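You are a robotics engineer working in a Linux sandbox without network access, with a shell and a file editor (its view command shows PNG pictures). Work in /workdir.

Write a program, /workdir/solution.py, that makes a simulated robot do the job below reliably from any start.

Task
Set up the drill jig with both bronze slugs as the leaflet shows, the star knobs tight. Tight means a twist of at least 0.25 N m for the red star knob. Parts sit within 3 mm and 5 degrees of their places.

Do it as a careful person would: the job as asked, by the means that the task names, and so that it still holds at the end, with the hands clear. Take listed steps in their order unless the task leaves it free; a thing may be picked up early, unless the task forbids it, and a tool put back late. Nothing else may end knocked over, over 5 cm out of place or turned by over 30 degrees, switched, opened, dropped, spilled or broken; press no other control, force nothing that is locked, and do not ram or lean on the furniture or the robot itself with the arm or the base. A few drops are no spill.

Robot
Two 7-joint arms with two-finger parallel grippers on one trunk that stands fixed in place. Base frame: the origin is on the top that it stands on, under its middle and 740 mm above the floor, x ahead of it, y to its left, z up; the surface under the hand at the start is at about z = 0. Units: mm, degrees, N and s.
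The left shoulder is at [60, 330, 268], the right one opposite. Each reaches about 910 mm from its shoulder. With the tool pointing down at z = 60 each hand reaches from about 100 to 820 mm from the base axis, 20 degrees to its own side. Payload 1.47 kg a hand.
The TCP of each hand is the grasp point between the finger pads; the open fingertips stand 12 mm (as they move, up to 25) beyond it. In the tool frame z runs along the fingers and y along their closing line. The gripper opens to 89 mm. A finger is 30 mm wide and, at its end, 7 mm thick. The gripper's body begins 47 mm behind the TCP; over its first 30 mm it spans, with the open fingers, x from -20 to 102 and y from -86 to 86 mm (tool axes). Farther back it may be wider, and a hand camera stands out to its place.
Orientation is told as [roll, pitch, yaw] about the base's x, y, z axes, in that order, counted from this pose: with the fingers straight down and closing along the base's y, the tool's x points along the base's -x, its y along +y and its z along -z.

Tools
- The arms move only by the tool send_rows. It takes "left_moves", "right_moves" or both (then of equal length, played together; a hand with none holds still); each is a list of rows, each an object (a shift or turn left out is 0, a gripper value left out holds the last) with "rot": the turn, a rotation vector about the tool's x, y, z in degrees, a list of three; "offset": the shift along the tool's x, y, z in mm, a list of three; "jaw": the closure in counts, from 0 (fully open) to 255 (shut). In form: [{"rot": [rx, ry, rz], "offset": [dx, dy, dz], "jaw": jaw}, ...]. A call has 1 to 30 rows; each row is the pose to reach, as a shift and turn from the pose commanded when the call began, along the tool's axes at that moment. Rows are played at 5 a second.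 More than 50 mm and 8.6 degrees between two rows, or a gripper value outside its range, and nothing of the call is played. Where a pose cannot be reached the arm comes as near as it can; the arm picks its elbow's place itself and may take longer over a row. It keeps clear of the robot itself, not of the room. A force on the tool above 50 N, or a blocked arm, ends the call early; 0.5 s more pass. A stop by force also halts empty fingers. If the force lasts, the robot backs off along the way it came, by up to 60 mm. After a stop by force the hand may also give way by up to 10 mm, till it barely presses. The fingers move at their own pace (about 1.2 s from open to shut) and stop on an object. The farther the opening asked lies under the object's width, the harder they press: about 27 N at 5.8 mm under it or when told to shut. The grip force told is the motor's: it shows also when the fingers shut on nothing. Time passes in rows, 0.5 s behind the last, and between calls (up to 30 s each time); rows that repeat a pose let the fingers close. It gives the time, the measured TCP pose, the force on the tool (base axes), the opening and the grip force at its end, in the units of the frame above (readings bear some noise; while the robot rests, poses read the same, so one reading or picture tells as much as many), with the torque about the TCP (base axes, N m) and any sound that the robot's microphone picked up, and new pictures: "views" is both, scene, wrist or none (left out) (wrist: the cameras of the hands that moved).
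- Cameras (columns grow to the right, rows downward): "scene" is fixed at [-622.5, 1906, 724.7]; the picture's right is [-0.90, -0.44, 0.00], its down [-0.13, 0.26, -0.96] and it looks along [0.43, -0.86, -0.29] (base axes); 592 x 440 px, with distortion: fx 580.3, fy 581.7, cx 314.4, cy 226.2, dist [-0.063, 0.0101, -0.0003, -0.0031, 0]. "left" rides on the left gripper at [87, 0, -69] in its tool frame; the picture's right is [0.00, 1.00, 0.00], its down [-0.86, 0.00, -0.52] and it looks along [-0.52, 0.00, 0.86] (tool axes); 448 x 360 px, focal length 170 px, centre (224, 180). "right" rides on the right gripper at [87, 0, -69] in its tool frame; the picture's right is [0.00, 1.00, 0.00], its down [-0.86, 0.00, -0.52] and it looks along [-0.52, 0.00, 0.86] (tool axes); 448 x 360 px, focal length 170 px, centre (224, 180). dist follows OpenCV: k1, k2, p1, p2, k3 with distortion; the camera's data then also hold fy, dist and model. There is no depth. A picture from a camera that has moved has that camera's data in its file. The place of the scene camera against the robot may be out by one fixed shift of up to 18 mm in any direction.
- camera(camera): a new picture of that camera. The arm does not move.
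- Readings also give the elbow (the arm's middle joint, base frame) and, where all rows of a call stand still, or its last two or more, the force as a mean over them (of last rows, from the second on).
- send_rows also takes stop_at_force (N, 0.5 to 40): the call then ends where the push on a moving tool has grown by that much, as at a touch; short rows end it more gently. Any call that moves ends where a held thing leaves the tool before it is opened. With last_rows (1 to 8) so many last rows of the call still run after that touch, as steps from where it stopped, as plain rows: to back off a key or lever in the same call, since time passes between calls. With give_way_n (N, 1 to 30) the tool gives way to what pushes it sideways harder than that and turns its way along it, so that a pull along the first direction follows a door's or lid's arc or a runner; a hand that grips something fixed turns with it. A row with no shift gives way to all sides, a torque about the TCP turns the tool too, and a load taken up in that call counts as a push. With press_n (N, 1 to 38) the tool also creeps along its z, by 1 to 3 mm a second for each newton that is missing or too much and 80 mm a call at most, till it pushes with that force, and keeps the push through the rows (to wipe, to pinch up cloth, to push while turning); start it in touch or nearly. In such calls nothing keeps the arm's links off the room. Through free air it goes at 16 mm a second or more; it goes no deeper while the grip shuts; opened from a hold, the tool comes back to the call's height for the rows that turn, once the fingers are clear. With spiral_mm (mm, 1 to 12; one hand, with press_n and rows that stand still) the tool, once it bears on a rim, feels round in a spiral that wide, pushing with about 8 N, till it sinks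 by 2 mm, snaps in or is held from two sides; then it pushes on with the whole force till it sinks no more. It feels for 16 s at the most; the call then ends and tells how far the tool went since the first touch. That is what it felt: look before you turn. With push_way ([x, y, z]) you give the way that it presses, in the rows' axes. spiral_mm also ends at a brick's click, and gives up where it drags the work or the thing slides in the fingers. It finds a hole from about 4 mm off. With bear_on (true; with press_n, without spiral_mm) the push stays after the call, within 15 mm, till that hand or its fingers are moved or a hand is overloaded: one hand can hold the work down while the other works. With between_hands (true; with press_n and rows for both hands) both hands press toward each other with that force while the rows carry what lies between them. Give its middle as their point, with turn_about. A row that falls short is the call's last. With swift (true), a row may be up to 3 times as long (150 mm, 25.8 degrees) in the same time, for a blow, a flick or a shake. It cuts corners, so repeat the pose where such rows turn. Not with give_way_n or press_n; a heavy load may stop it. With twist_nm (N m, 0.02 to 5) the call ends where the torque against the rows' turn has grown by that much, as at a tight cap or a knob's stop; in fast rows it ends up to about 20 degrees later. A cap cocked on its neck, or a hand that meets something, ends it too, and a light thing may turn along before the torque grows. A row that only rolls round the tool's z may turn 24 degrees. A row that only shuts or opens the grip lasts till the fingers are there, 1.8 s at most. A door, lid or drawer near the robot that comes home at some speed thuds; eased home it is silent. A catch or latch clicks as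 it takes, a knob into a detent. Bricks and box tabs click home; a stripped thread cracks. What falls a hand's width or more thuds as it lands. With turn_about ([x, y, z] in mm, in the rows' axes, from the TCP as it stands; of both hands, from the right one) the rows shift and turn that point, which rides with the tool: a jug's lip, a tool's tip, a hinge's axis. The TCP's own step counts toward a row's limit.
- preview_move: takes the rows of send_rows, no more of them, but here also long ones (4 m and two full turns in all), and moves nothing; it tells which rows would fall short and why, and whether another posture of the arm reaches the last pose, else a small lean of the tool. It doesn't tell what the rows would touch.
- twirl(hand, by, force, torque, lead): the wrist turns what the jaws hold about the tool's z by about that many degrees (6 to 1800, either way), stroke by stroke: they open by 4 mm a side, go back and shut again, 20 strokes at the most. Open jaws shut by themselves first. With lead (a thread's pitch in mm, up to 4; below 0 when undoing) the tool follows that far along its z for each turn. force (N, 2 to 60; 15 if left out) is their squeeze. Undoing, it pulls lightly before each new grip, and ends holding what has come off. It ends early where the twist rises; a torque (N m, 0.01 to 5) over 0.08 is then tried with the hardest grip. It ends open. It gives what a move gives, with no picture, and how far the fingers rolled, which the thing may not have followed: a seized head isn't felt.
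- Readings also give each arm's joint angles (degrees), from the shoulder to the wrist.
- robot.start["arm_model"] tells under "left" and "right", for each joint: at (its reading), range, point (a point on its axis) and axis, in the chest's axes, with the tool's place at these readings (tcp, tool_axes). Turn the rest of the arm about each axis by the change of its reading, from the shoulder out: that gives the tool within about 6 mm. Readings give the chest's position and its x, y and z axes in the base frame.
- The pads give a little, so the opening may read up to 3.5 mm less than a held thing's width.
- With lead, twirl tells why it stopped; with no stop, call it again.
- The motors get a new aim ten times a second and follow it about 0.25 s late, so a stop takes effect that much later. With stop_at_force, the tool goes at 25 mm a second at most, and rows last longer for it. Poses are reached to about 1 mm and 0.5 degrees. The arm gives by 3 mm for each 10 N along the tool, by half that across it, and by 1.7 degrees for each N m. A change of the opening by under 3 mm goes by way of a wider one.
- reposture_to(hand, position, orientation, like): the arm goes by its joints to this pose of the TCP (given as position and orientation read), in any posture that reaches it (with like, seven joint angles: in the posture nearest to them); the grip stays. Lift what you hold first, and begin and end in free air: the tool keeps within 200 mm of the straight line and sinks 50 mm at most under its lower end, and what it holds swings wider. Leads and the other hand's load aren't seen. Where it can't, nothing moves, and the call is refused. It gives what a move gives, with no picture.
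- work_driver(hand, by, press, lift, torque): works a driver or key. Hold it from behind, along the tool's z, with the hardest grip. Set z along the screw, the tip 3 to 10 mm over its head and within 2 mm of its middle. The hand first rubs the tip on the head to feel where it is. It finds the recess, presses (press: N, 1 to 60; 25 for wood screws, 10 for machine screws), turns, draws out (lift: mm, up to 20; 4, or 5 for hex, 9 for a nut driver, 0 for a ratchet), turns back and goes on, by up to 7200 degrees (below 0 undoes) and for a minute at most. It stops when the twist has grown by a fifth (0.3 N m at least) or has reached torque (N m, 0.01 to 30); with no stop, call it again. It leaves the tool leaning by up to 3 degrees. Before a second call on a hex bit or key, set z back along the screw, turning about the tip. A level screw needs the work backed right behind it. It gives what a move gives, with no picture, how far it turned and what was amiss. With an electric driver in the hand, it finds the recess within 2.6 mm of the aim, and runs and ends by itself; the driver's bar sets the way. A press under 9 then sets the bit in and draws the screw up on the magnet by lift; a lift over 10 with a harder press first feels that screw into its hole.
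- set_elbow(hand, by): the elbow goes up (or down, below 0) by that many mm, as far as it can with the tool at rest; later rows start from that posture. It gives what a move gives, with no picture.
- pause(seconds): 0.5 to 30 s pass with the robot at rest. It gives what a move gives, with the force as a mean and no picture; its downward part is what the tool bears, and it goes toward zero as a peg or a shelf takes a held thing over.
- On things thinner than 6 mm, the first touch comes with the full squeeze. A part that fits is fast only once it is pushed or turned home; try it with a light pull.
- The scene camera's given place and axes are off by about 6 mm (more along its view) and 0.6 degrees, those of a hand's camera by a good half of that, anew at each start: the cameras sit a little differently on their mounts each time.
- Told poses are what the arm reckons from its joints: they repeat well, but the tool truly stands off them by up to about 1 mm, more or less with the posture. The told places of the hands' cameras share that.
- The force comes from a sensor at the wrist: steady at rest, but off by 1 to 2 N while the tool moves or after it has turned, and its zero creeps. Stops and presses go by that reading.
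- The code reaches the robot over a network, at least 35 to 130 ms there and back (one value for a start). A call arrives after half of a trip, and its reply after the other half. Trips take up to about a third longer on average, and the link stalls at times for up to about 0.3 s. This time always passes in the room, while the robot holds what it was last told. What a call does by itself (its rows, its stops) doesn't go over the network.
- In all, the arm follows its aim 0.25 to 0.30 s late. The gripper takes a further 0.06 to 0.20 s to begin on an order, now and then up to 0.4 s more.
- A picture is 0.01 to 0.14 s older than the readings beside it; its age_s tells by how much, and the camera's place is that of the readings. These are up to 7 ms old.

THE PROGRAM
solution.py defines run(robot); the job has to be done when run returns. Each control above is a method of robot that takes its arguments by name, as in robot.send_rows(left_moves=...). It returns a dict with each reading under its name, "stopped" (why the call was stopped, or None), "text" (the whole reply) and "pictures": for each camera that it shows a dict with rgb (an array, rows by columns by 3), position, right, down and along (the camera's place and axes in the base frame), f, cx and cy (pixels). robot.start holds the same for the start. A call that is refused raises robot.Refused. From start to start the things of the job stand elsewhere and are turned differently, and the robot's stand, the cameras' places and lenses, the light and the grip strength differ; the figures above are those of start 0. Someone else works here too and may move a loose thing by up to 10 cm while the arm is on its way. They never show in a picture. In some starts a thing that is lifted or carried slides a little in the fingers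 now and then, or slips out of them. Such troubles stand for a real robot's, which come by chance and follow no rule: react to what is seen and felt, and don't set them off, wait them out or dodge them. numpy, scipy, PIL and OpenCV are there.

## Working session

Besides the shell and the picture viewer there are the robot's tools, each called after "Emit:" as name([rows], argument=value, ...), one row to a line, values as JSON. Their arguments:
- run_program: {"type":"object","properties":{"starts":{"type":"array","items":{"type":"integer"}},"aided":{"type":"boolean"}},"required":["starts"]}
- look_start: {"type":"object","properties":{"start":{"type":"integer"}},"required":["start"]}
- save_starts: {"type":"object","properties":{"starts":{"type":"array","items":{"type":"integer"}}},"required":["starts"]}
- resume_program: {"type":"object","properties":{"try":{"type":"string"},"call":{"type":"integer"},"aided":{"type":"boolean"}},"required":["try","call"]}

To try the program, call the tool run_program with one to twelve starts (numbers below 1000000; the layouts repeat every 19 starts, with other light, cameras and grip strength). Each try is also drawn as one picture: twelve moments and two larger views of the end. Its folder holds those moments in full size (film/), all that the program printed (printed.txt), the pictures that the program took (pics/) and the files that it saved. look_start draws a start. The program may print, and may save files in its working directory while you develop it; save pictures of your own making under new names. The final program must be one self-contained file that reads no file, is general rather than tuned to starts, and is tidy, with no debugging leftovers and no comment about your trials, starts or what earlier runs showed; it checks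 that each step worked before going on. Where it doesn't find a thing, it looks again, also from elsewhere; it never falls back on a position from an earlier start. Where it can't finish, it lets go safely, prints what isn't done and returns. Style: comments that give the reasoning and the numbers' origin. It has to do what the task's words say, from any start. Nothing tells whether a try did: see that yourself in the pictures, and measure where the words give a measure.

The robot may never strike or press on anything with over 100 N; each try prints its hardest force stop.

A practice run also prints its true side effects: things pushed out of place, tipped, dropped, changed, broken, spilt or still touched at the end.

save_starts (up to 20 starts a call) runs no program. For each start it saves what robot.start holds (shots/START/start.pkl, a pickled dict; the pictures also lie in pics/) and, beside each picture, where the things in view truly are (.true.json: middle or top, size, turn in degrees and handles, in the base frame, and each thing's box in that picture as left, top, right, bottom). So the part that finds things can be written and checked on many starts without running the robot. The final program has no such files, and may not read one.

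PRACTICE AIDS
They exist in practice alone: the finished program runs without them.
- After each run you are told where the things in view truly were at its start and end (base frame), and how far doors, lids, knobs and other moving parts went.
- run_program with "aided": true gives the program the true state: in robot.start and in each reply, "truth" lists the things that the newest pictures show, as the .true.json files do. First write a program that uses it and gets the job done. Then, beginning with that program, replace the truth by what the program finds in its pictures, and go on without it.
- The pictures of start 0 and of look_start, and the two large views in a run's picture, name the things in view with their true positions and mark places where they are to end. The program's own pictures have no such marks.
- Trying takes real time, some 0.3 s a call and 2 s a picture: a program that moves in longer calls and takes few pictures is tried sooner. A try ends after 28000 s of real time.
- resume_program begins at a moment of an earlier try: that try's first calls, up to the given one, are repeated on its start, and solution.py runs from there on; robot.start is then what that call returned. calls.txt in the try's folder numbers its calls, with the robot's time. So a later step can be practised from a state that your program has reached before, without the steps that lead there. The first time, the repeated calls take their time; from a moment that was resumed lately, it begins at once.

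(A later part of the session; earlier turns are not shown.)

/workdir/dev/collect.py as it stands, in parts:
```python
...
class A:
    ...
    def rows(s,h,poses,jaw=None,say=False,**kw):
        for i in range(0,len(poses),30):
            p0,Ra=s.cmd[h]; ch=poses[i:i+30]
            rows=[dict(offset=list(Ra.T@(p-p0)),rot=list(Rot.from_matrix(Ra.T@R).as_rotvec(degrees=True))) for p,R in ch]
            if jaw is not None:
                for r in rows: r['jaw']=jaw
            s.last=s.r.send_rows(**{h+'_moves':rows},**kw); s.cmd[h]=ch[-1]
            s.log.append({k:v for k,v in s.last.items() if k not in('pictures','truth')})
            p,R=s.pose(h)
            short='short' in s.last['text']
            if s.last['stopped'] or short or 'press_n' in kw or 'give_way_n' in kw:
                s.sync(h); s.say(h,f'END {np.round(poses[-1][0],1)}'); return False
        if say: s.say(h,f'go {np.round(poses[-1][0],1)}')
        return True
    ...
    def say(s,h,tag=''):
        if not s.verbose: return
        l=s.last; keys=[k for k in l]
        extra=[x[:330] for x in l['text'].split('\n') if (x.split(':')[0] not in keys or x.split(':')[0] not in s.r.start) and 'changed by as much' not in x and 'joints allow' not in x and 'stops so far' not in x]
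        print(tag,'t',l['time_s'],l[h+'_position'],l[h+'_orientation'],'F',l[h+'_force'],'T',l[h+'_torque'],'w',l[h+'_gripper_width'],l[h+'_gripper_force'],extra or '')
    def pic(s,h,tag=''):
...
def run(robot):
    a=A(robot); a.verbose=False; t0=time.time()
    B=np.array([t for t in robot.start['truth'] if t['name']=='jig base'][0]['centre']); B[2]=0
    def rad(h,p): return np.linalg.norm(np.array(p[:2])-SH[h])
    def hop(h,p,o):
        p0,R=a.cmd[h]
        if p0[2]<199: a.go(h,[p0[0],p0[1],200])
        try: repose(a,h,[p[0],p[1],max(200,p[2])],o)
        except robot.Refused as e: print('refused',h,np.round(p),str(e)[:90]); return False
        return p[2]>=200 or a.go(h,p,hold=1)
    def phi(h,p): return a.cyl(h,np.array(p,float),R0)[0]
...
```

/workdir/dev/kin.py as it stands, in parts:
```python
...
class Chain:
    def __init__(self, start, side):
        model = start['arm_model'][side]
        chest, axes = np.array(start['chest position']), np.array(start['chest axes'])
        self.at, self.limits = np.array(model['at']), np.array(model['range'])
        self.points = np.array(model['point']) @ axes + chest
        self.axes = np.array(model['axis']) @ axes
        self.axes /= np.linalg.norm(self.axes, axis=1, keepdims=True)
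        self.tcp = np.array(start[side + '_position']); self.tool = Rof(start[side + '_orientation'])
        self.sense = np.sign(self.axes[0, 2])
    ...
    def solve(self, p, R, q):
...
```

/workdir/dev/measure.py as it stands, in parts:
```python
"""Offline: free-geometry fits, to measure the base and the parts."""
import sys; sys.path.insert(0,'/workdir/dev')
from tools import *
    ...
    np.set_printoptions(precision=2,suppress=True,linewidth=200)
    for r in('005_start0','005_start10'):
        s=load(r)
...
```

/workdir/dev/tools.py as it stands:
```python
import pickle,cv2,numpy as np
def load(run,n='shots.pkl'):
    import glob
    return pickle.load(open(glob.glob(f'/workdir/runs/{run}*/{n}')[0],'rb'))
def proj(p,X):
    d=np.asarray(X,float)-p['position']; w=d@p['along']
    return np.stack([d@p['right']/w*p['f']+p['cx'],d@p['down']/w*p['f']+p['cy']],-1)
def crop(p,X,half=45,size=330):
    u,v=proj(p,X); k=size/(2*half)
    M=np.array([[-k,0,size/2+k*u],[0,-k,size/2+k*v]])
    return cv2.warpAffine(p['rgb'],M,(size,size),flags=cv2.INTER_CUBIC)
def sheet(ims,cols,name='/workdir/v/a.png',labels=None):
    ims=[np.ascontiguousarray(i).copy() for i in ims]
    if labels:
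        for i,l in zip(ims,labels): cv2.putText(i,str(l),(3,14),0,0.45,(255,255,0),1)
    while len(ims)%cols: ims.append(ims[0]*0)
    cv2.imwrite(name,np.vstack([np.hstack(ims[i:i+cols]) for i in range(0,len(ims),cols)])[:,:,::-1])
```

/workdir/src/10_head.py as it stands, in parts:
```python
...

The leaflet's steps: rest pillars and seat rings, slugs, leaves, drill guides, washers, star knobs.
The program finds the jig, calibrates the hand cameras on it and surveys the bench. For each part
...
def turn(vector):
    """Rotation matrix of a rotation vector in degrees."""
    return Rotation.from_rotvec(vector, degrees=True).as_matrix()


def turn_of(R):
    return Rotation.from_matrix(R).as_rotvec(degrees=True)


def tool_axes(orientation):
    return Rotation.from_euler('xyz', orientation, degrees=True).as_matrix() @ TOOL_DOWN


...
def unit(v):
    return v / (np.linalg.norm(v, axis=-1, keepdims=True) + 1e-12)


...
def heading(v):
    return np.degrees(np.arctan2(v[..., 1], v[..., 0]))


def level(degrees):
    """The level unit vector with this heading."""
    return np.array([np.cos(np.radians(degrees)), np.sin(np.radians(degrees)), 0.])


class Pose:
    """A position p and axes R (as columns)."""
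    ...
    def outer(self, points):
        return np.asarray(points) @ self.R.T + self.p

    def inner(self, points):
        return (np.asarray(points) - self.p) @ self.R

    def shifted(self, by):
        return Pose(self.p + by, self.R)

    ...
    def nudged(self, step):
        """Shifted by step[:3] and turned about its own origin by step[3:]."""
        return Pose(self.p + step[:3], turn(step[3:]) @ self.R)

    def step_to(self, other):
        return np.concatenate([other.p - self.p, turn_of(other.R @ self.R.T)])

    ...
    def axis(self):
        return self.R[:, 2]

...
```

View /workdir/v/a.png

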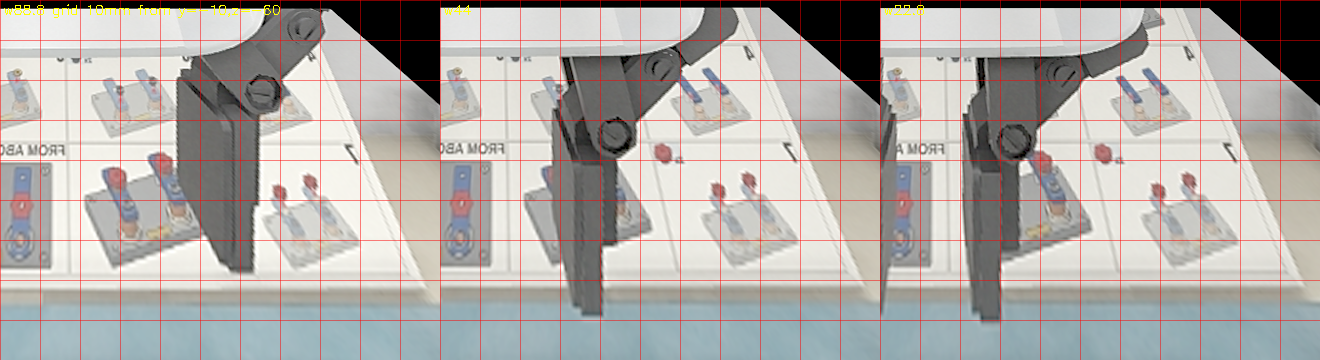

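```bash
cd /workdir; cat > src/20_shapes.py <<'EOF'


# ---------------------------------------------------------------------------- shapes

def circle(radius, x=0., y=0.):
    """Points about 2 mm apart, counter-clockwise."""
    a = np.linspace(0, 2 * np.pi, max(16, int(np.pi * radius)), endpoint=False)
    return np.stack([x + radius * np.cos(a), y + radius * np.sin(a)], 1)


def rectangle(half_x, half_y, x=0., y=0., corner=0.5):
    a = np.radians(np.arange(0, 360, 0.5) + 0.25)
    way = np.stack([np.cos(a), np.sin(a)], 1)
    rim = np.sign(way) * [half_x - corner, half_y - corner] + corner * way
    rim = np.vstack([rim, rim[:1]])
    run = np.concatenate([[0], np.cumsum(np.linalg.norm(np.diff(rim, axis=0), axis=1))])
    at = np.linspace(0, run[-1], int(run[-1] / 2), endpoint=False)
    return np.stack([x + np.interp(at, run, rim[:, 0]), y + np.interp(at, run, rim[:, 1])], 1)


def star(tip, notch):
    a = np.radians(np.arange(0, 360, 5.))
    radius = (tip + notch) / 2 + (tip - notch) / 2 * np.cos(6 * a)
    return np.stack([radius * np.cos(a), radius * np.sin(a)], 1)


def raised(outline, z):
    return np.column_stack([outline, np.full(len(outline), float(z))])


def rim_edges(outline, z):
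    """An outline at height z as edge samples: rows of point and tangent."""
    tangent = unit(np.roll(outline, -1, 0) - np.roll(outline, 1, 0))
    return np.hstack([raised(outline, z), raised(tangent, 0)])


class Shape:
    """A stack of prisms, each (height, outline, [(x, radius) of its bores]), from the bottom up.

    The origin is half way up the axis.
    """

    def __init__(self, name, layers):
        self.name, self.height = name, sum(layer[0] for layer in layers)
        levels = np.cumsum([0] + [layer[0] for layer in layers]) - self.height / 2
        self.layers = [(levels[i], levels[i + 1], outline, bores)
                       for i, (_, outline, bores) in enumerate(layers)]
        self.radius = max(np.linalg.norm(layer[1], axis=1).max() for layer in layers)
        self.reach = np.hypot(self.radius, self.height / 2)
        rims = {}
        for low, high, outline, bores in self.layers:
            for z, rim in itertools.product((low, high), [outline] + [circle(r, x) for x, r in bores]):
                # A rim that two layers share lies in a smooth wall and shows no edge.
                if rims.pop((z, rim.tobytes()), None) is None:
                    rims[z, rim.tobytes()] = rim_edges(rim, z)
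        self.rims = np.vstack(list(rims.values()))
        self.skin = np.vstack([raised(outline[::2], z) for low, high, outline, _ in self.layers
                               for z in np.linspace(low, high, 2 + int((high - low) / 6))])

    def contains(self, points, grow=0.):
        x, y, z = np.moveaxis(points, -1, 0)
        radius, bearing = np.hypot(x, y), np.arctan2(y, x)
        inside = np.zeros(x.shape, bool)
        for low, high, outline, bores in self.layers:
            wall = np.interp(bearing, np.arctan2(outline[:, 1], outline[:, 0]),
                             np.linalg.norm(outline, axis=1), period=2 * np.pi)
            here = (z >= low) & (z <= high) & (radius < wall + grow)
            for at, r in bores:
                here &= np.hypot(x - at, y) > r - grow
            inside |= here
        return inside

    def hides(self, points, eye):
        """Which of these points the shape hides from the eye (all in the shape's frame)."""
        way = unit(eye - points)
        nearest = -np.sum(points * way, 1, keepdims=True)
        first = np.maximum(0.8, nearest - self.reach)
        steps = first + (nearest + self.reach - first).clip(0) * np.linspace(0, 1, 20) ** 1.6
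        return self.contains(points[:, None] + steps[..., None] * way[:, None], -0.3).any(1)

    def edges(self, eye):
        """The rims, and the lines where walls curve out of sight, that show from the eye."""
        edges = [self.rims]
        for low, high, outline, _ in self.layers:
            side, ray = np.roll(outline, -1, 0) - outline, eye[:2] - outline
            facing = side[:, 1] * ray[:, 0] - side[:, 0] * ray[:, 1] > 0
            for x, y in outline[facing != np.roll(facing, 1)]:
                edges.append([[x, y, z, 0, 0, 1] for z in np.arange(low + 1.5, high - 0.9, 2)])
        edges = np.vstack(edges)
        return edges[~self.hides(edges[:, :3], eye)]

    def lowest(self, R):
        """How far the shape reaches below its origin when it is turned by R."""
        return -(self.skin @ R[2]).min()


# The kit's sizes, measured in calibrated close-up pictures and between the fingers.
PILLAR = Shape('rest pillar', [(11, circle(5), []), (36, circle(9), []), (15, circle(4), [])])
RING = Shape('seat ring', [(12, circle(21), [(0, 5)]), (10, circle(21), [(0, 15.5)])])
SLUG = Shape('slug', [(36, circle(15), [])])
LEAF = Shape('jig leaf', [(12, rectangle(55, 14, corner=3), [(-39, 7.4), (3, 4.6), (39, 4.6)])])
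GUIDE = Shape('drill guide', [(10, circle(7), [(0, 5)]), (12, circle(11), [(0, 5)])])
WASHER = Shape('washer', [(5, circle(12), [(0, 4.5)])])
KNOB = Shape('star knob', [(9, circle(9), [(0, 4)]), (14, star(18.5, 14.5), [(0, 4)])])
STUD = Shape('stud', [(65, circle(4), [])])

# The jig's frame: on the bench under the middle of the jig's base, x away from its yellow label.
BOARD_TOP, BASE_TOP, STUD_TOP = 8., 28., 93.
STATIONS = (-50., 50.)                  # y of the two clamps
POCKET_X, STUD_X, HOLE_X, LABEL_X = -34., 8., 44., -53.5
LABEL_SIZE = np.array([15., 46.])
BASE_EDGES = np.vstack([rim_edges(outline, BASE_TOP) for outline in (
    [rectangle(65, 100, corner=3), rectangle(*LABEL_SIZE / 2, LABEL_X)]
    + [circle(21.8, POCKET_X, y) for y in STATIONS] + [circle(5.5, HOLE_X, y) for y in STATIONS]
    + [circle(4.9, x, y) for x in (-53, 53) for y in (-88, 88)])])


# ---------------------------------------------------------------------------- the gripper

BODY_BACK = 47.                         # from the TCP back to the gripper's body
FINGER_HALF = 15.
# A finger's thickness against the distance from its tip; the linkage flares out behind it.
FINGER_PROFILE = np.array([(0, 7.5), (16, 7.5), (18, 12), (38, 12), (44, 17), (62, 33), (73, 42)])
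CAMERA_AT = np.array([87., 0., -69.])


def tip_reach(width):
    """How far the fingertips stand beyond the TCP: each finger swings on a 55 mm link."""
    return np.sqrt(55 ** 2 - (width / 2 - 9) ** 2) - 30


def jaw_for(width):
    return int(round(np.clip(255 * (1 - width / 89), 0, 255)))
EOF
cat > src/30_view.py <<'EOF'


# ---------------------------------------------------------------------------- pictures

def sample(image, pixels):
    pixels = np.asarray(pixels, np.float32)
    grid = pixels.reshape(-1, 1, 2) if pixels.ndim == 2 else pixels.reshape(len(pixels), -1, 2)
    found = cv2.remap(image, grid, None, cv2.INTER_LINEAR, borderMode=cv2.BORDER_REPLICATE)
    return found.reshape(pixels.shape[:-1] + image.shape[2:])


class View:
    """One picture of a hand camera, with the hand's pose and opening."""

    def __init__(self, picture, hand, width, mount):
        self.rgb = np.asarray(picture['rgb'], np.float32)
        self.f, self.centre = picture['f'], np.array([picture['cx'], picture['cy']])
        axes = np.column_stack([picture['right'], picture['down'], picture['along']])
        self.told = Pose(picture['position'], Rotation.from_matrix(axes).as_matrix())
        self.hand, self.width = hand, width
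        self.colours = None
        self.remount(mount)

    def remount(self, mount):
        """Applies the camera's calibration and masks the gripper out of the picture."""
        self.camera = self.told @ mount
        self.clear = np.ones(self.rgb.shape[:2], np.float32)
        tip = tip_reach(self.width)
        for side in (-1, 1):
            for pair in zip(FINGER_PROFILE, FINGER_PROFILE[1:]):
                self.mask([(x, side * (self.width / 2 + y), tip + 1 - back) for back, thick in pair
                           for y in (0, thick + 2) for x in (-FINGER_HALF, FINGER_HALF + 1)])
        self.clear[305:] = 0            # the gripper's body fills the picture from this row on

    def mask(self, tool_points):
        hull = cv2.convexHull(np.int32(self.project(self.hand.outer(tool_points)).round()))
        cv2.fillConvexPoly(self.clear, hull, 0)

    def project(self, points):
        q = self.camera.inner(points)
        return self.centre + self.f * q[..., :2] / np.maximum(q[..., 2:], 1.)

    def on_plane(self, pixels, z):
        """Where the rays through these pixels meet the level z."""
        flat = (np.asarray(pixels) - self.centre) / self.f
        rays = np.concatenate([flat, np.ones_like(flat[..., :1])], -1) @ self.camera.R.T
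        return self.camera.p + rays * (z - self.camera.p[2]) / np.minimum(rays[..., 2:], -1e-3)

    def shows(self, points, border=4):
        """Which points are in the picture and not behind the gripper."""
        pixels, local = self.project(points), self.hand.inner(points)
        inside = ((pixels > border) & (pixels < np.array(self.clear.shape[::-1]) - border - 1)).all(-1)
        between = (np.abs(local[..., 1]) < self.width / 2 - 0.5) & (pixels[..., 1] < 305)
        return inside & (between | (sample(self.clear, pixels) > 0.99))

    def mm_per_pixel(self, point):
        return self.camera.inner(point)[2] / self.f

    def find_edges(self, points, tangents, reach):
        """Looks across each expected edge for the strongest step in colour within reach pixels.

        Returns the step's offset in pixels, its strength, and the offset's gradient by the point.
        """
        pixels = self.project(points)
        along = unit(self.project(points + 0.5 * tangents) - pixels)
        across = along[:, ::-1] * [1, -1]
        s = np.arange(-reach - 1, reach + 1.01, 0.5)
        line = pixels[:, None] + s[:, None] * across[:, None]
        profile = sum(sample(self.rgb, line + k * along[:, None]) for k in (-0.8, 0, 0.8)) / 3
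        # Steps count relative to the brightness, so that dark parts and shadows yield edges too.
        step = np.linalg.norm(profile[:, 2:] - profile[:, :-2], axis=2)
        step *= 150 / (50 + profile.mean((1, 2)))[:, None]
        peak = (step[:, 1:-1] >= step[:, 2:]) & (step[:, 1:-1] >= step[:, :-2])
        merit = peak * np.minimum(step[:, 1:-1], 30 + step[:, 1:-1] / 2) * np.exp(-0.5 * (s[2:-2] / reach) ** 2)
        rows, best = np.arange(len(points)), merit.argmax(1)
        a, b, c = (step[rows, best + k] for k in range(3))
        offset = s[best + 2] + 0.5 * np.clip(0.5 * (a - c) / np.minimum(a - 2 * b + c, -1e-6), -1, 1)
        lean = -np.sum(across * (pixels - self.centre), 1) / self.f
        gradient = np.column_stack([across, lean]) @ self.camera.R.T
        return offset, b * peak[rows, best], gradient * self.f / self.camera.inner(points)[:, 2:]


def edge_weight(strength):
    """0 for a step within the pictures' grain, 1 for a clear edge."""
    return np.clip((strength - 6) / 18, 0, 1)


def edge_support(offset, strength):
    return edge_weight(strength) * np.exp(-0.5 * (offset / 0.7) ** 2)


def robust_step(J, offset, weight, reach, stiffness, pull):
    """Least squares for J step = offset, deaf to strays, with springs that ask for step = pull."""
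    step = np.zeros(J.shape[1])
    for _ in range(4):
        w = weight / (1 + ((offset - J @ step) / max(0.45, reach / 3)) ** 2) ** 2
        step = np.linalg.solve(J.T @ (w[:, None] * J) + stiffness, J.T @ (w * offset) + stiffness @ pull)
    return step


def seen_edges(view, shape, pose, others=()):
    edges = shape.edges(pose.inner(view.camera.p))
    points, tangents = pose.outer(edges[:, :3]), edges[:, 3:] @ pose.R.T
    seen = view.shows(points)
    for other, at in others:
        seen &= ~other.hides(at.inner(points), at.inner(view.camera.p))
    return points[seen], tangents[seen]


def fit_pose(shape, pose, views, spread, reaches=(3, 2, 1.5, 1.5), expected=None, others=()):
    """Moves a shape until its edges lie on the pictures' edges.

    spread: how far each of x, y, z and the three turns may plausibly be from the expected pose.
    Returns the pose and the share of its visible edges that the pictures bear out.
    """
    expected, support = expected or pose, 0.
    stiffness = np.diag(1 / np.array(spread, float) ** 2)
    for reach in reaches:
        rows = []
        for view in views:
            points, tangents = seen_edges(view, shape, pose, others)
            if len(points):
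                offset, strength, gradient = view.find_edges(points, tangents, reach)
                rows.append(np.column_stack([gradient, np.radians(np.cross(points - pose.p, gradient)),
                                             offset, strength]))
        if not rows:
            return pose, 0.
        rows = np.vstack(rows)
        J, offset, strength = rows[:, :6], rows[:, 6], rows[:, 7]
        step = robust_step(J, offset, edge_weight(strength), reach, stiffness, pose.step_to(expected))
        pose, support = pose.nudged(step), edge_support(offset - J @ step, strength).mean()
    return pose, support


def label_poses(view):
    """The jig's frame as each yellow blob of the label's size would have it."""
    red, green, blue = np.moveaxis(cv2.GaussianBlur(view.rgb, (0, 0), 0.8), -1, 0)
    yellow = (green - blue > 0.3 * green + 10) & (green > 0.72 * red) & (red > 0.85 * green)
    yellow = cv2.morphologyEx(np.uint8(yellow & (view.clear > 0)), cv2.MORPH_CLOSE, np.ones((3, 3)))
    poses = []
    for outline in cv2.findContours(yellow, cv2.RETR_EXTERNAL, cv2.CHAIN_APPROX_NONE)[0]:
        points = view.on_plane(outline[:, 0], BASE_TOP)
        middle, size, yaw = cv2.minAreaRect(np.float32(points[:, :2]))
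        if view.mm_per_pixel(points[0]) < 4 and (np.abs(np.sort(size) - LABEL_SIZE) < [9, 11]).all():
            yaw = (yaw + 90 * (size[0] > size[1]) + 90) % 180 - 90      # the label faces the robot
            poses.append(Pose([*middle, 0] - LABEL_X * level(yaw), turn(yaw * UP)))
    return poses


def fit_jig(views, jig, mount, reaches, mount_spread):
    """Fits the jig's frame and the camera's mount to the base's edges in these views."""
    # The jig lies flat on the bench, which the arm places within a millimetre or so.
    stiffness = np.diag(1 / np.array([50, 50, 0.3, 0.03, 0.03, 20] + list(mount_spread)) ** 2)
    support = 0.
    for reach in reaches:
        rows = []
        for view in views:
            view.remount(mount)
            points, tangents = jig.outer(BASE_EDGES[:, :3]), BASE_EDGES[:, 3:] @ jig.R.T
            seen = view.shows(points)
            if seen.sum() < 60:
                continue
            points = points[seen]
            offset, strength, gradient = view.find_edges(points, tangents[seen], reach)
            rows.append(np.column_stack([
                gradient, np.radians(np.cross(points - jig.p, gradient)), -gradient @ view.told.R,
                -np.radians(np.cross(points - view.camera.p, gradient)) @ view.told.R, offset, strength]))
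        if not rows:
            break
        rows = np.vstack(rows)
        J, offset, strength = rows[:, :12], rows[:, 12], rows[:, 13]
        flat = Pose([*jig.p[:2], 0], turn(heading(jig.R[:, 0]) * UP))
        pull = np.concatenate([jig.step_to(flat), mount.step_to(Pose([0, 0, 0]))])
        # Neighbouring samples share their errors, so five of them count as one.
        step = robust_step(J, offset, edge_weight(strength) / 5, reach, stiffness, pull)
        jig, mount = jig.nudged(step[:6]), mount.nudged(step[6:])
        support = edge_support(offset - J @ step, strength).mean()
    for view in views:
        view.remount(mount)
    return jig, mount, support


def find_jig(views):
    """The jig's frame from uncalibrated views, or None."""
    best, found = 0.45, None
    for view in views:
        for guess in label_poses(view):
            for yaw in (0, -5, 5):
                start = Pose(guess.outer([LABEL_X, 0, 0]), turn(yaw * UP) @ guess.R) @ Pose([-LABEL_X, 0, 0])
                jig, _, support = fit_jig([view], start, Pose([0, 0, 0]), (4, 3, 2, 1.5), [4] * 3 + [0.4] * 3)
                view.remount(Pose([0, 0, 0]))
                if support > best:
                    best, found = support, jig
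    return found


def calibrate(views, jig):
    """The jig's frame and the camera's mount from views taken all round the jig.

    A shift of the camera turns with the hand while the jig stays, which tells the two apart.
    The label's middles give a first estimate, near enough for the edges to lock on.
    """
    J, offsets, label = [], [], jig.outer([LABEL_X, 0, BASE_TOP])
    for view in views:
        for pose in label_poses(view):
            seen = pose.outer([LABEL_X, 0, BASE_TOP])
            if np.linalg.norm(seen - label) < 35:
                ray = seen - view.camera.p
                slide = (np.eye(3) - np.outer(ray, UP) / ray[2])[:2]
                J.append(np.hstack([np.eye(2), -slide @ view.told.R]))
                offsets.append((seen - label)[:2])
    if len(J) < 2:
        return jig, Pose([0, 0, 0]), 0.
    J, offsets = np.vstack(J), np.concatenate(offsets)
    step = np.linalg.solve(J.T @ J + np.diag([0, 0, 0.04, 0.04, 0.04]), J.T @ offsets)
    return fit_jig(views, jig.shifted([*step[:2], 0]), Pose(step[2:]), (5, 4, 3, 2, 1.5, 1.5, 1.5),
                   [4] * 3 + [0.4] * 3)
EOF
cat > dev/lib.py <<'EOF'
import sys,glob,time; sys.path.insert(0,'/workdir/dev')
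from tools import load,sheet,pickle
for f in sorted(glob.glob('/workdir/src/*.py')): exec(compile(open(f).read(),f,'exec'))
np.set_printoptions(precision=2,suppress=True,linewidth=200)
I0=Pose([0,0,0])
def view_of(p,mount=I0):
    h=p['hand']; st=p['state']
    v=View(p,Pose(st[h+'_position'],tool_axes(st[h+'_orientation'])),st[h+'_gripper_width'],mount); v.tag=p['tag']; v.side=h; v.truth=p.get('truth'); return v
def start_views(st): return [view_of(dict(st['pictures'][h],hand=h,state=st,tag='start')) for h in SIDES]
def vcrop(v,X,half=35,size=280,P=(),col=(255,0,255)):
    u,w=v.project(np.array(X,float)); k=size/(2*half)
    im=cv2.warpAffine(np.uint8(v.rgb),np.array([[-k,0,size/2+k*u],[0,-k,size/2+k*w]]),(size,size),flags=cv2.INTER_CUBIC)
    if len(P):
        for q in (np.array([u,w])-v.project(P))*k+size/2: cv2.circle(im,(int(q[0]*8),int(q[1]*8)),5,col,-1,cv2.LINE_AA,3)
    return im
def dataset(run):
    s=load(run); B=[t for p in s for t in p['truth'] or [] if t['name']=='jig base'][0]['centre']
    jig0=Pose([B[0]+4,B[1]-5,0],turn(1.5*UP)); cal={}
    for h in SIDES:
        V=[view_of(p) for p in s if p['hand']==h and p['tag']=='cal']
        cal[h]=calibrate(V,jig0) if V else (Pose([B[0],B[1],0]),I0,0)
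    things=[]
    for p in s:
        for t in p['truth'] or []:
            if not any(o['name']==t['name'] and np.linalg.norm(np.subtract(o['centre'],t['centre']))<15 for o in things): things.append(t)
    return [view_of(p,cal[p['hand']][1]) for p in s],cal,B,things
RUNS=['005_start0','005_start10']+[f'008_start{n}' for n in range(20,29)]
SH={'pillar':PILLAR,'ring':RING,'slug':SLUG,'leaf':LEAF,'guide':GUIDE,'washer':WASHER,'knob':KNOB}
def shape_of(t): return SH.get(t['name'].split()[-1])
EOF
python3 - <<'EOF'
exec(open('dev/lib.py').read())
import json
out=[]
for n in range(19):
    st=pickle.load(open(f'shots/{n}/start.pkl','rb')); j=find_jig(start_views(st))
    B=[t for c in('scene','left','right') for t in json.load(open(f'shots/{n}/pics/000_{c}.true.json'))['things'] if t['name']=='jig base'][0]['centre']
    out.append((n,None if j is None else (np.round(j.p[:2]-B[:2]).astype(int).tolist(),round(float(heading(j.R[:,0])),1))))
print(out)
for r in RUNS:
    V,cal,B,_=dataset(r)
    print(r[4:],*[f"| {j.p-[B[0],B[1],0]} {heading(j.R[:,0]):.2f} {m.p} {turn_of(m.R)} {s:.2f}" for j,m,s in cal.values()])
EOF
```

```text
Traceback (most recent call last):
  File "<stdin>", line 6, in <module>
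IndexError: list index out of range
```

```bash
cd /workdir; cat > dev/t_cal.py <<'EOF'
exec(open('/workdir/dev/lib.py').read())
import json
out=[]
for n in range(19):
    st=pickle.load(open(f'shots/{n}/start.pkl','rb')); j=find_jig(start_views(st))
    B=([t['centre'] for c in('scene','left','right') for t in json.load(open(f'shots/{n}/pics/000_{c}.true.json'))['things'] if t['name']=='jig base']+[[410,-370]])[0]
    out.append((n,None if j is None else (np.round(j.p[:2]-B[:2]).astype(int).tolist(),round(float(heading(j.R[:,0])),1))))
print(out)
for r in RUNS:
    V,cal,B,_=dataset(r)
    print(r[9:],*[f"| {j.p-[B[0],B[1],0]} {heading(j.R[:,0]):.2f} {m.p} {turn_of(m.R)} {s:.2f}" for j,m,s in cal.values()])
EOF
python3 dev/t_cal.py
```

```text
[(0, ([0, -1], -0.3)), (1, ([-2, 2], -0.0)), (2, ([-4, 1], 0.3)), (3, ([3, -1], -0.1)), (4, ([-4, -2], 0.1)), (5, ([-6, -4], -0.6)), (6, ([-4, 0], -0.5)), (7, ([-2, -2], 0.0)), (8, ([-8, -5], 0.1)), (9, ([-3, -1], 0.1)), (10, ([-1, 4], 0.3)), (11, ([-1, -1], -0.2)), (12, ([-2, -1], -0.2)), (13, ([-3, 1], -0.1)), (14, ([3, 4], -0.0)), (15, ([8, -2], 0.1)), (16, ([4, 0], 0.1)), (17, ([-6, -1], 0.3)), (18, ([-8, 0], -0.2))]
0 | [-0.28 -0.26  0.  ] -0.29 [-1.22 -3.98 -4.42] [-0.16  0.16 -0.18] 0.76 | [-0.2   1.85  0.03] -0.07 [ 1.83 -0.55 -3.42] [-0.43  0.25 -0.15] 0.79
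10 | [0.89 0.57 0.04] 0.09 [-0.99  0.49  3.16] [-0.09 -0.28 -0.03] 0.81 | [-1.25 -0.92  0.04] 0.02 [ 0.48 -0.01  0.46] [-0.3   0.16  0.  ] 0.75
20 | [-0.38  0.07 -0.02] -0.08 [ 0.31  2.83 -2.2 ] [0.06 0.03 0.01] 0.75 | [-2.03  1.26  0.01] -0.14 [-0.59  2.92  3.42] [-0.22  0.08  0.06] 0.70
21 | [0.3  1.35 0.  ] -0.16 [5.43 0.62 0.8 ] [-0.09  0.18  0.01] 0.61 | [-1.76 -3.01 -0.02] -0.54 [-0.63  0.56 -3.16] [-0.23 -0.03 -0.02] 0.75
22 | [ 0.47 -1.59  0.02] 0.04 [-0.95 -0.96  2.92] [-0.15  0.14  0.1 ] 0.72 | [-1.8   1.66 -0.02] -0.19 [ 0.33 -1.1  -4.88] [-0.28  0.12  0.06] 0.69
23 | [-1.16 -0.79  0.03] -0.09 [ 0.33 -2.08  4.34] [-0.22  0.01  0.  ] 0.78 | [ 1.33  1.3  -0.03] -0.05 [-0.96  2.35 -5.48] [-0.29  0.34  0.22] 0.65
24 | [ 1.25 -0.89  0.  ] -0.08 [0.64 1.59 1.76] [ 0.08  0.   -0.01] 0.73 | [-1.34  1.32 -0.02] -0.40 [-0.94 -1.22 -4.43] [-0.15 -0.04 -0.02] 0.73
25 | [ 1.26 -0.23  0.  ] -0.10 [-1.12  1.09  0.79] [-0.22 -0.13 -0.06] 0.77 | [-0.94 -0.5  -0.03] -0.17 [ 2.    1.04 -5.91] [-0.23  0.18  0.08] 0.78
26 | [ 1.43 -0.24  0.02] -0.14 [2.95 2.31 4.97] [0.12 0.14 0.03] 0.61 | [-2.    1.07 -0.01] 0.46 [-0.89  3.38 -1.05] [-0.39 -0.12 -0.06] 0.74
27 | [1.03 0.68 0.02] -0.24 [-3.21  1.19  5.04] [-0.    0.02  0.08] 0.71 | [-1.2  -1.2  -0.02] 0.45 [-3.41  2.41 -2.87] [0.09 0.06 0.09] 0.78
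28 | [1.73 0.51 0.01] 0.29 [0.09 0.97 1.61] [-0.13 -0.03 -0.02] 0.74 | [-2.31  0.93 -0.02] 0.08 [ 4.09  0.88 -4.58] [-0.25  0.3   0.11] 0.65
```

```bash
cd /workdir; cat > dev/t_f.py <<'EOF'
exec(open('/workdir/dev/lib.py').read())
def seg(a,b,n):
    a=np.array(a,float);b=np.array(b,float);t=(np.arange(n)+.5)[:,None]/n
    return np.hstack([a+(b-a)*t,np.tile(unit(b-a),(n,1))])
def fe(w,s):
    t=tip_reach(w); y=w/2
    return [seg([15,s*(y+1),t],[15,s*(y+6),t],5),seg([-13,s*y,t],[13,s*y,t],10),seg([-15,s*y,t-30],[-15,s*y,t-2],10),seg([15,s*(y+7),t-15],[15,s*(y+7),t-2],8)]
ims=[]
for r in RUNS:
    V,cal,B,_=dataset(r)
    for h in SIDES:
        vs=[v for v in V if v.side==h and v.tag=='cal']; out=[]
        for s in(-1,1):
            for E in fe(88.8,s):
                o=[v.find_edges(v.hand.outer(E[:,:3]),E[:,3:]@v.hand.R.T,6)[0] for v in vs]; out.append(np.median(o))
        print(r[9:],h[0],np.array(out),round(cal[h][1].p[2],1))
        if len(ims)<4: v=vs[1]; ims.append(vcrop(v,v.hand.outer([0,45,-5]),40,320,v.hand.outer(np.vstack(fe(88.8,1))[:,:3])))
sheet(ims,4)
EOF
python3 dev/t_f.py
```

```text
0 l [ 2.58  1.52 -0.86 -0.83 -3.52 -1.6  -0.36 -0.67] -4.4
0 r [ 1.98  0.67 -0.13  0.05 -1.35 -1.05  0.98 -2.26] -3.4
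10 l [ 0.93  0.04  0.08  0.97 -1.52 -0.42 -1.46 -1.83] 3.2
10 r [ 2.52  2.36  2.18  2.89 -1.54 -0.15 -0.07  0.18] 0.5
20 l [ 2.65  1.7  -0.85  0.27 -2.67 -1.97  0.02 -0.56] -2.2
20 r [ 2.57  1.68  0.73  0.87 -3.03 -2.15 -0.63 -0.  ] 3.4
21 l [ 1.37  0.75  0.73  0.17 -1.73 -0.45 -0.39 -0.04] 0.8
21 r [ 2.83  0.82  0.86  0.92 -3.34 -2.52 -0.06  2.1 ] -3.2
22 l [ 2.48  0.6  -1.26 -1.32 -2.42 -2.12 -1.75 -1.93] 2.9
22 r [ 2.76  2.52 -1.21 -0.87 -3.13 -1.56  0.24  0.3 ] -4.9
23 l [ 3.21  1.4  -0.49  0.03 -2.16 -1.51  1.43  0.49] 4.3
23 r [ 2.71  0.38 -0.36 -1.02 -2.56 -2.45 -0.38 -0.57] -5.5
24 l [ 2.86  2.02 -0.4   0.15 -3.01 -0.54 -0.2  -0.48] 1.8
24 r [ 2.76  1.94 -0.2   0.4  -1.79  0.11  0.4  -0.25] -4.4
25 l [ 2.2   1.53 -0.85  1.18 -1.97 -1.76 -0.45 -0.78] 0.8
25 r [ 1.73  0.77 -0.68  0.51 -2.38 -1.5  -0.52 -0.65] -5.9
26 l [ 2.46  0.6   0.07 -0.58 -2.8  -2.38 -0.78 -0.01] 5.0
26 r [ 2.18  0.67 -0.19  0.22 -1.38 -0.07 -0.84 -1.02] -1.0
27 l [ 1.62 -0.58 -0.31 -0.89 -2.59 -2.08 -1.01 -0.54] 5.0
27 r [ 2.39  1.7  -0.09  0.56 -1.14 -1.14  0.16 -1.23] -2.9
28 l [ 1.5   1.2  -1.42 -0.27 -1.25 -1.04 -0.89 -0.88] 1.6
28 r [ 1.62  0.96  0.59  2.66 -1.83 -0.94  0.1  -0.15] -4.6
```

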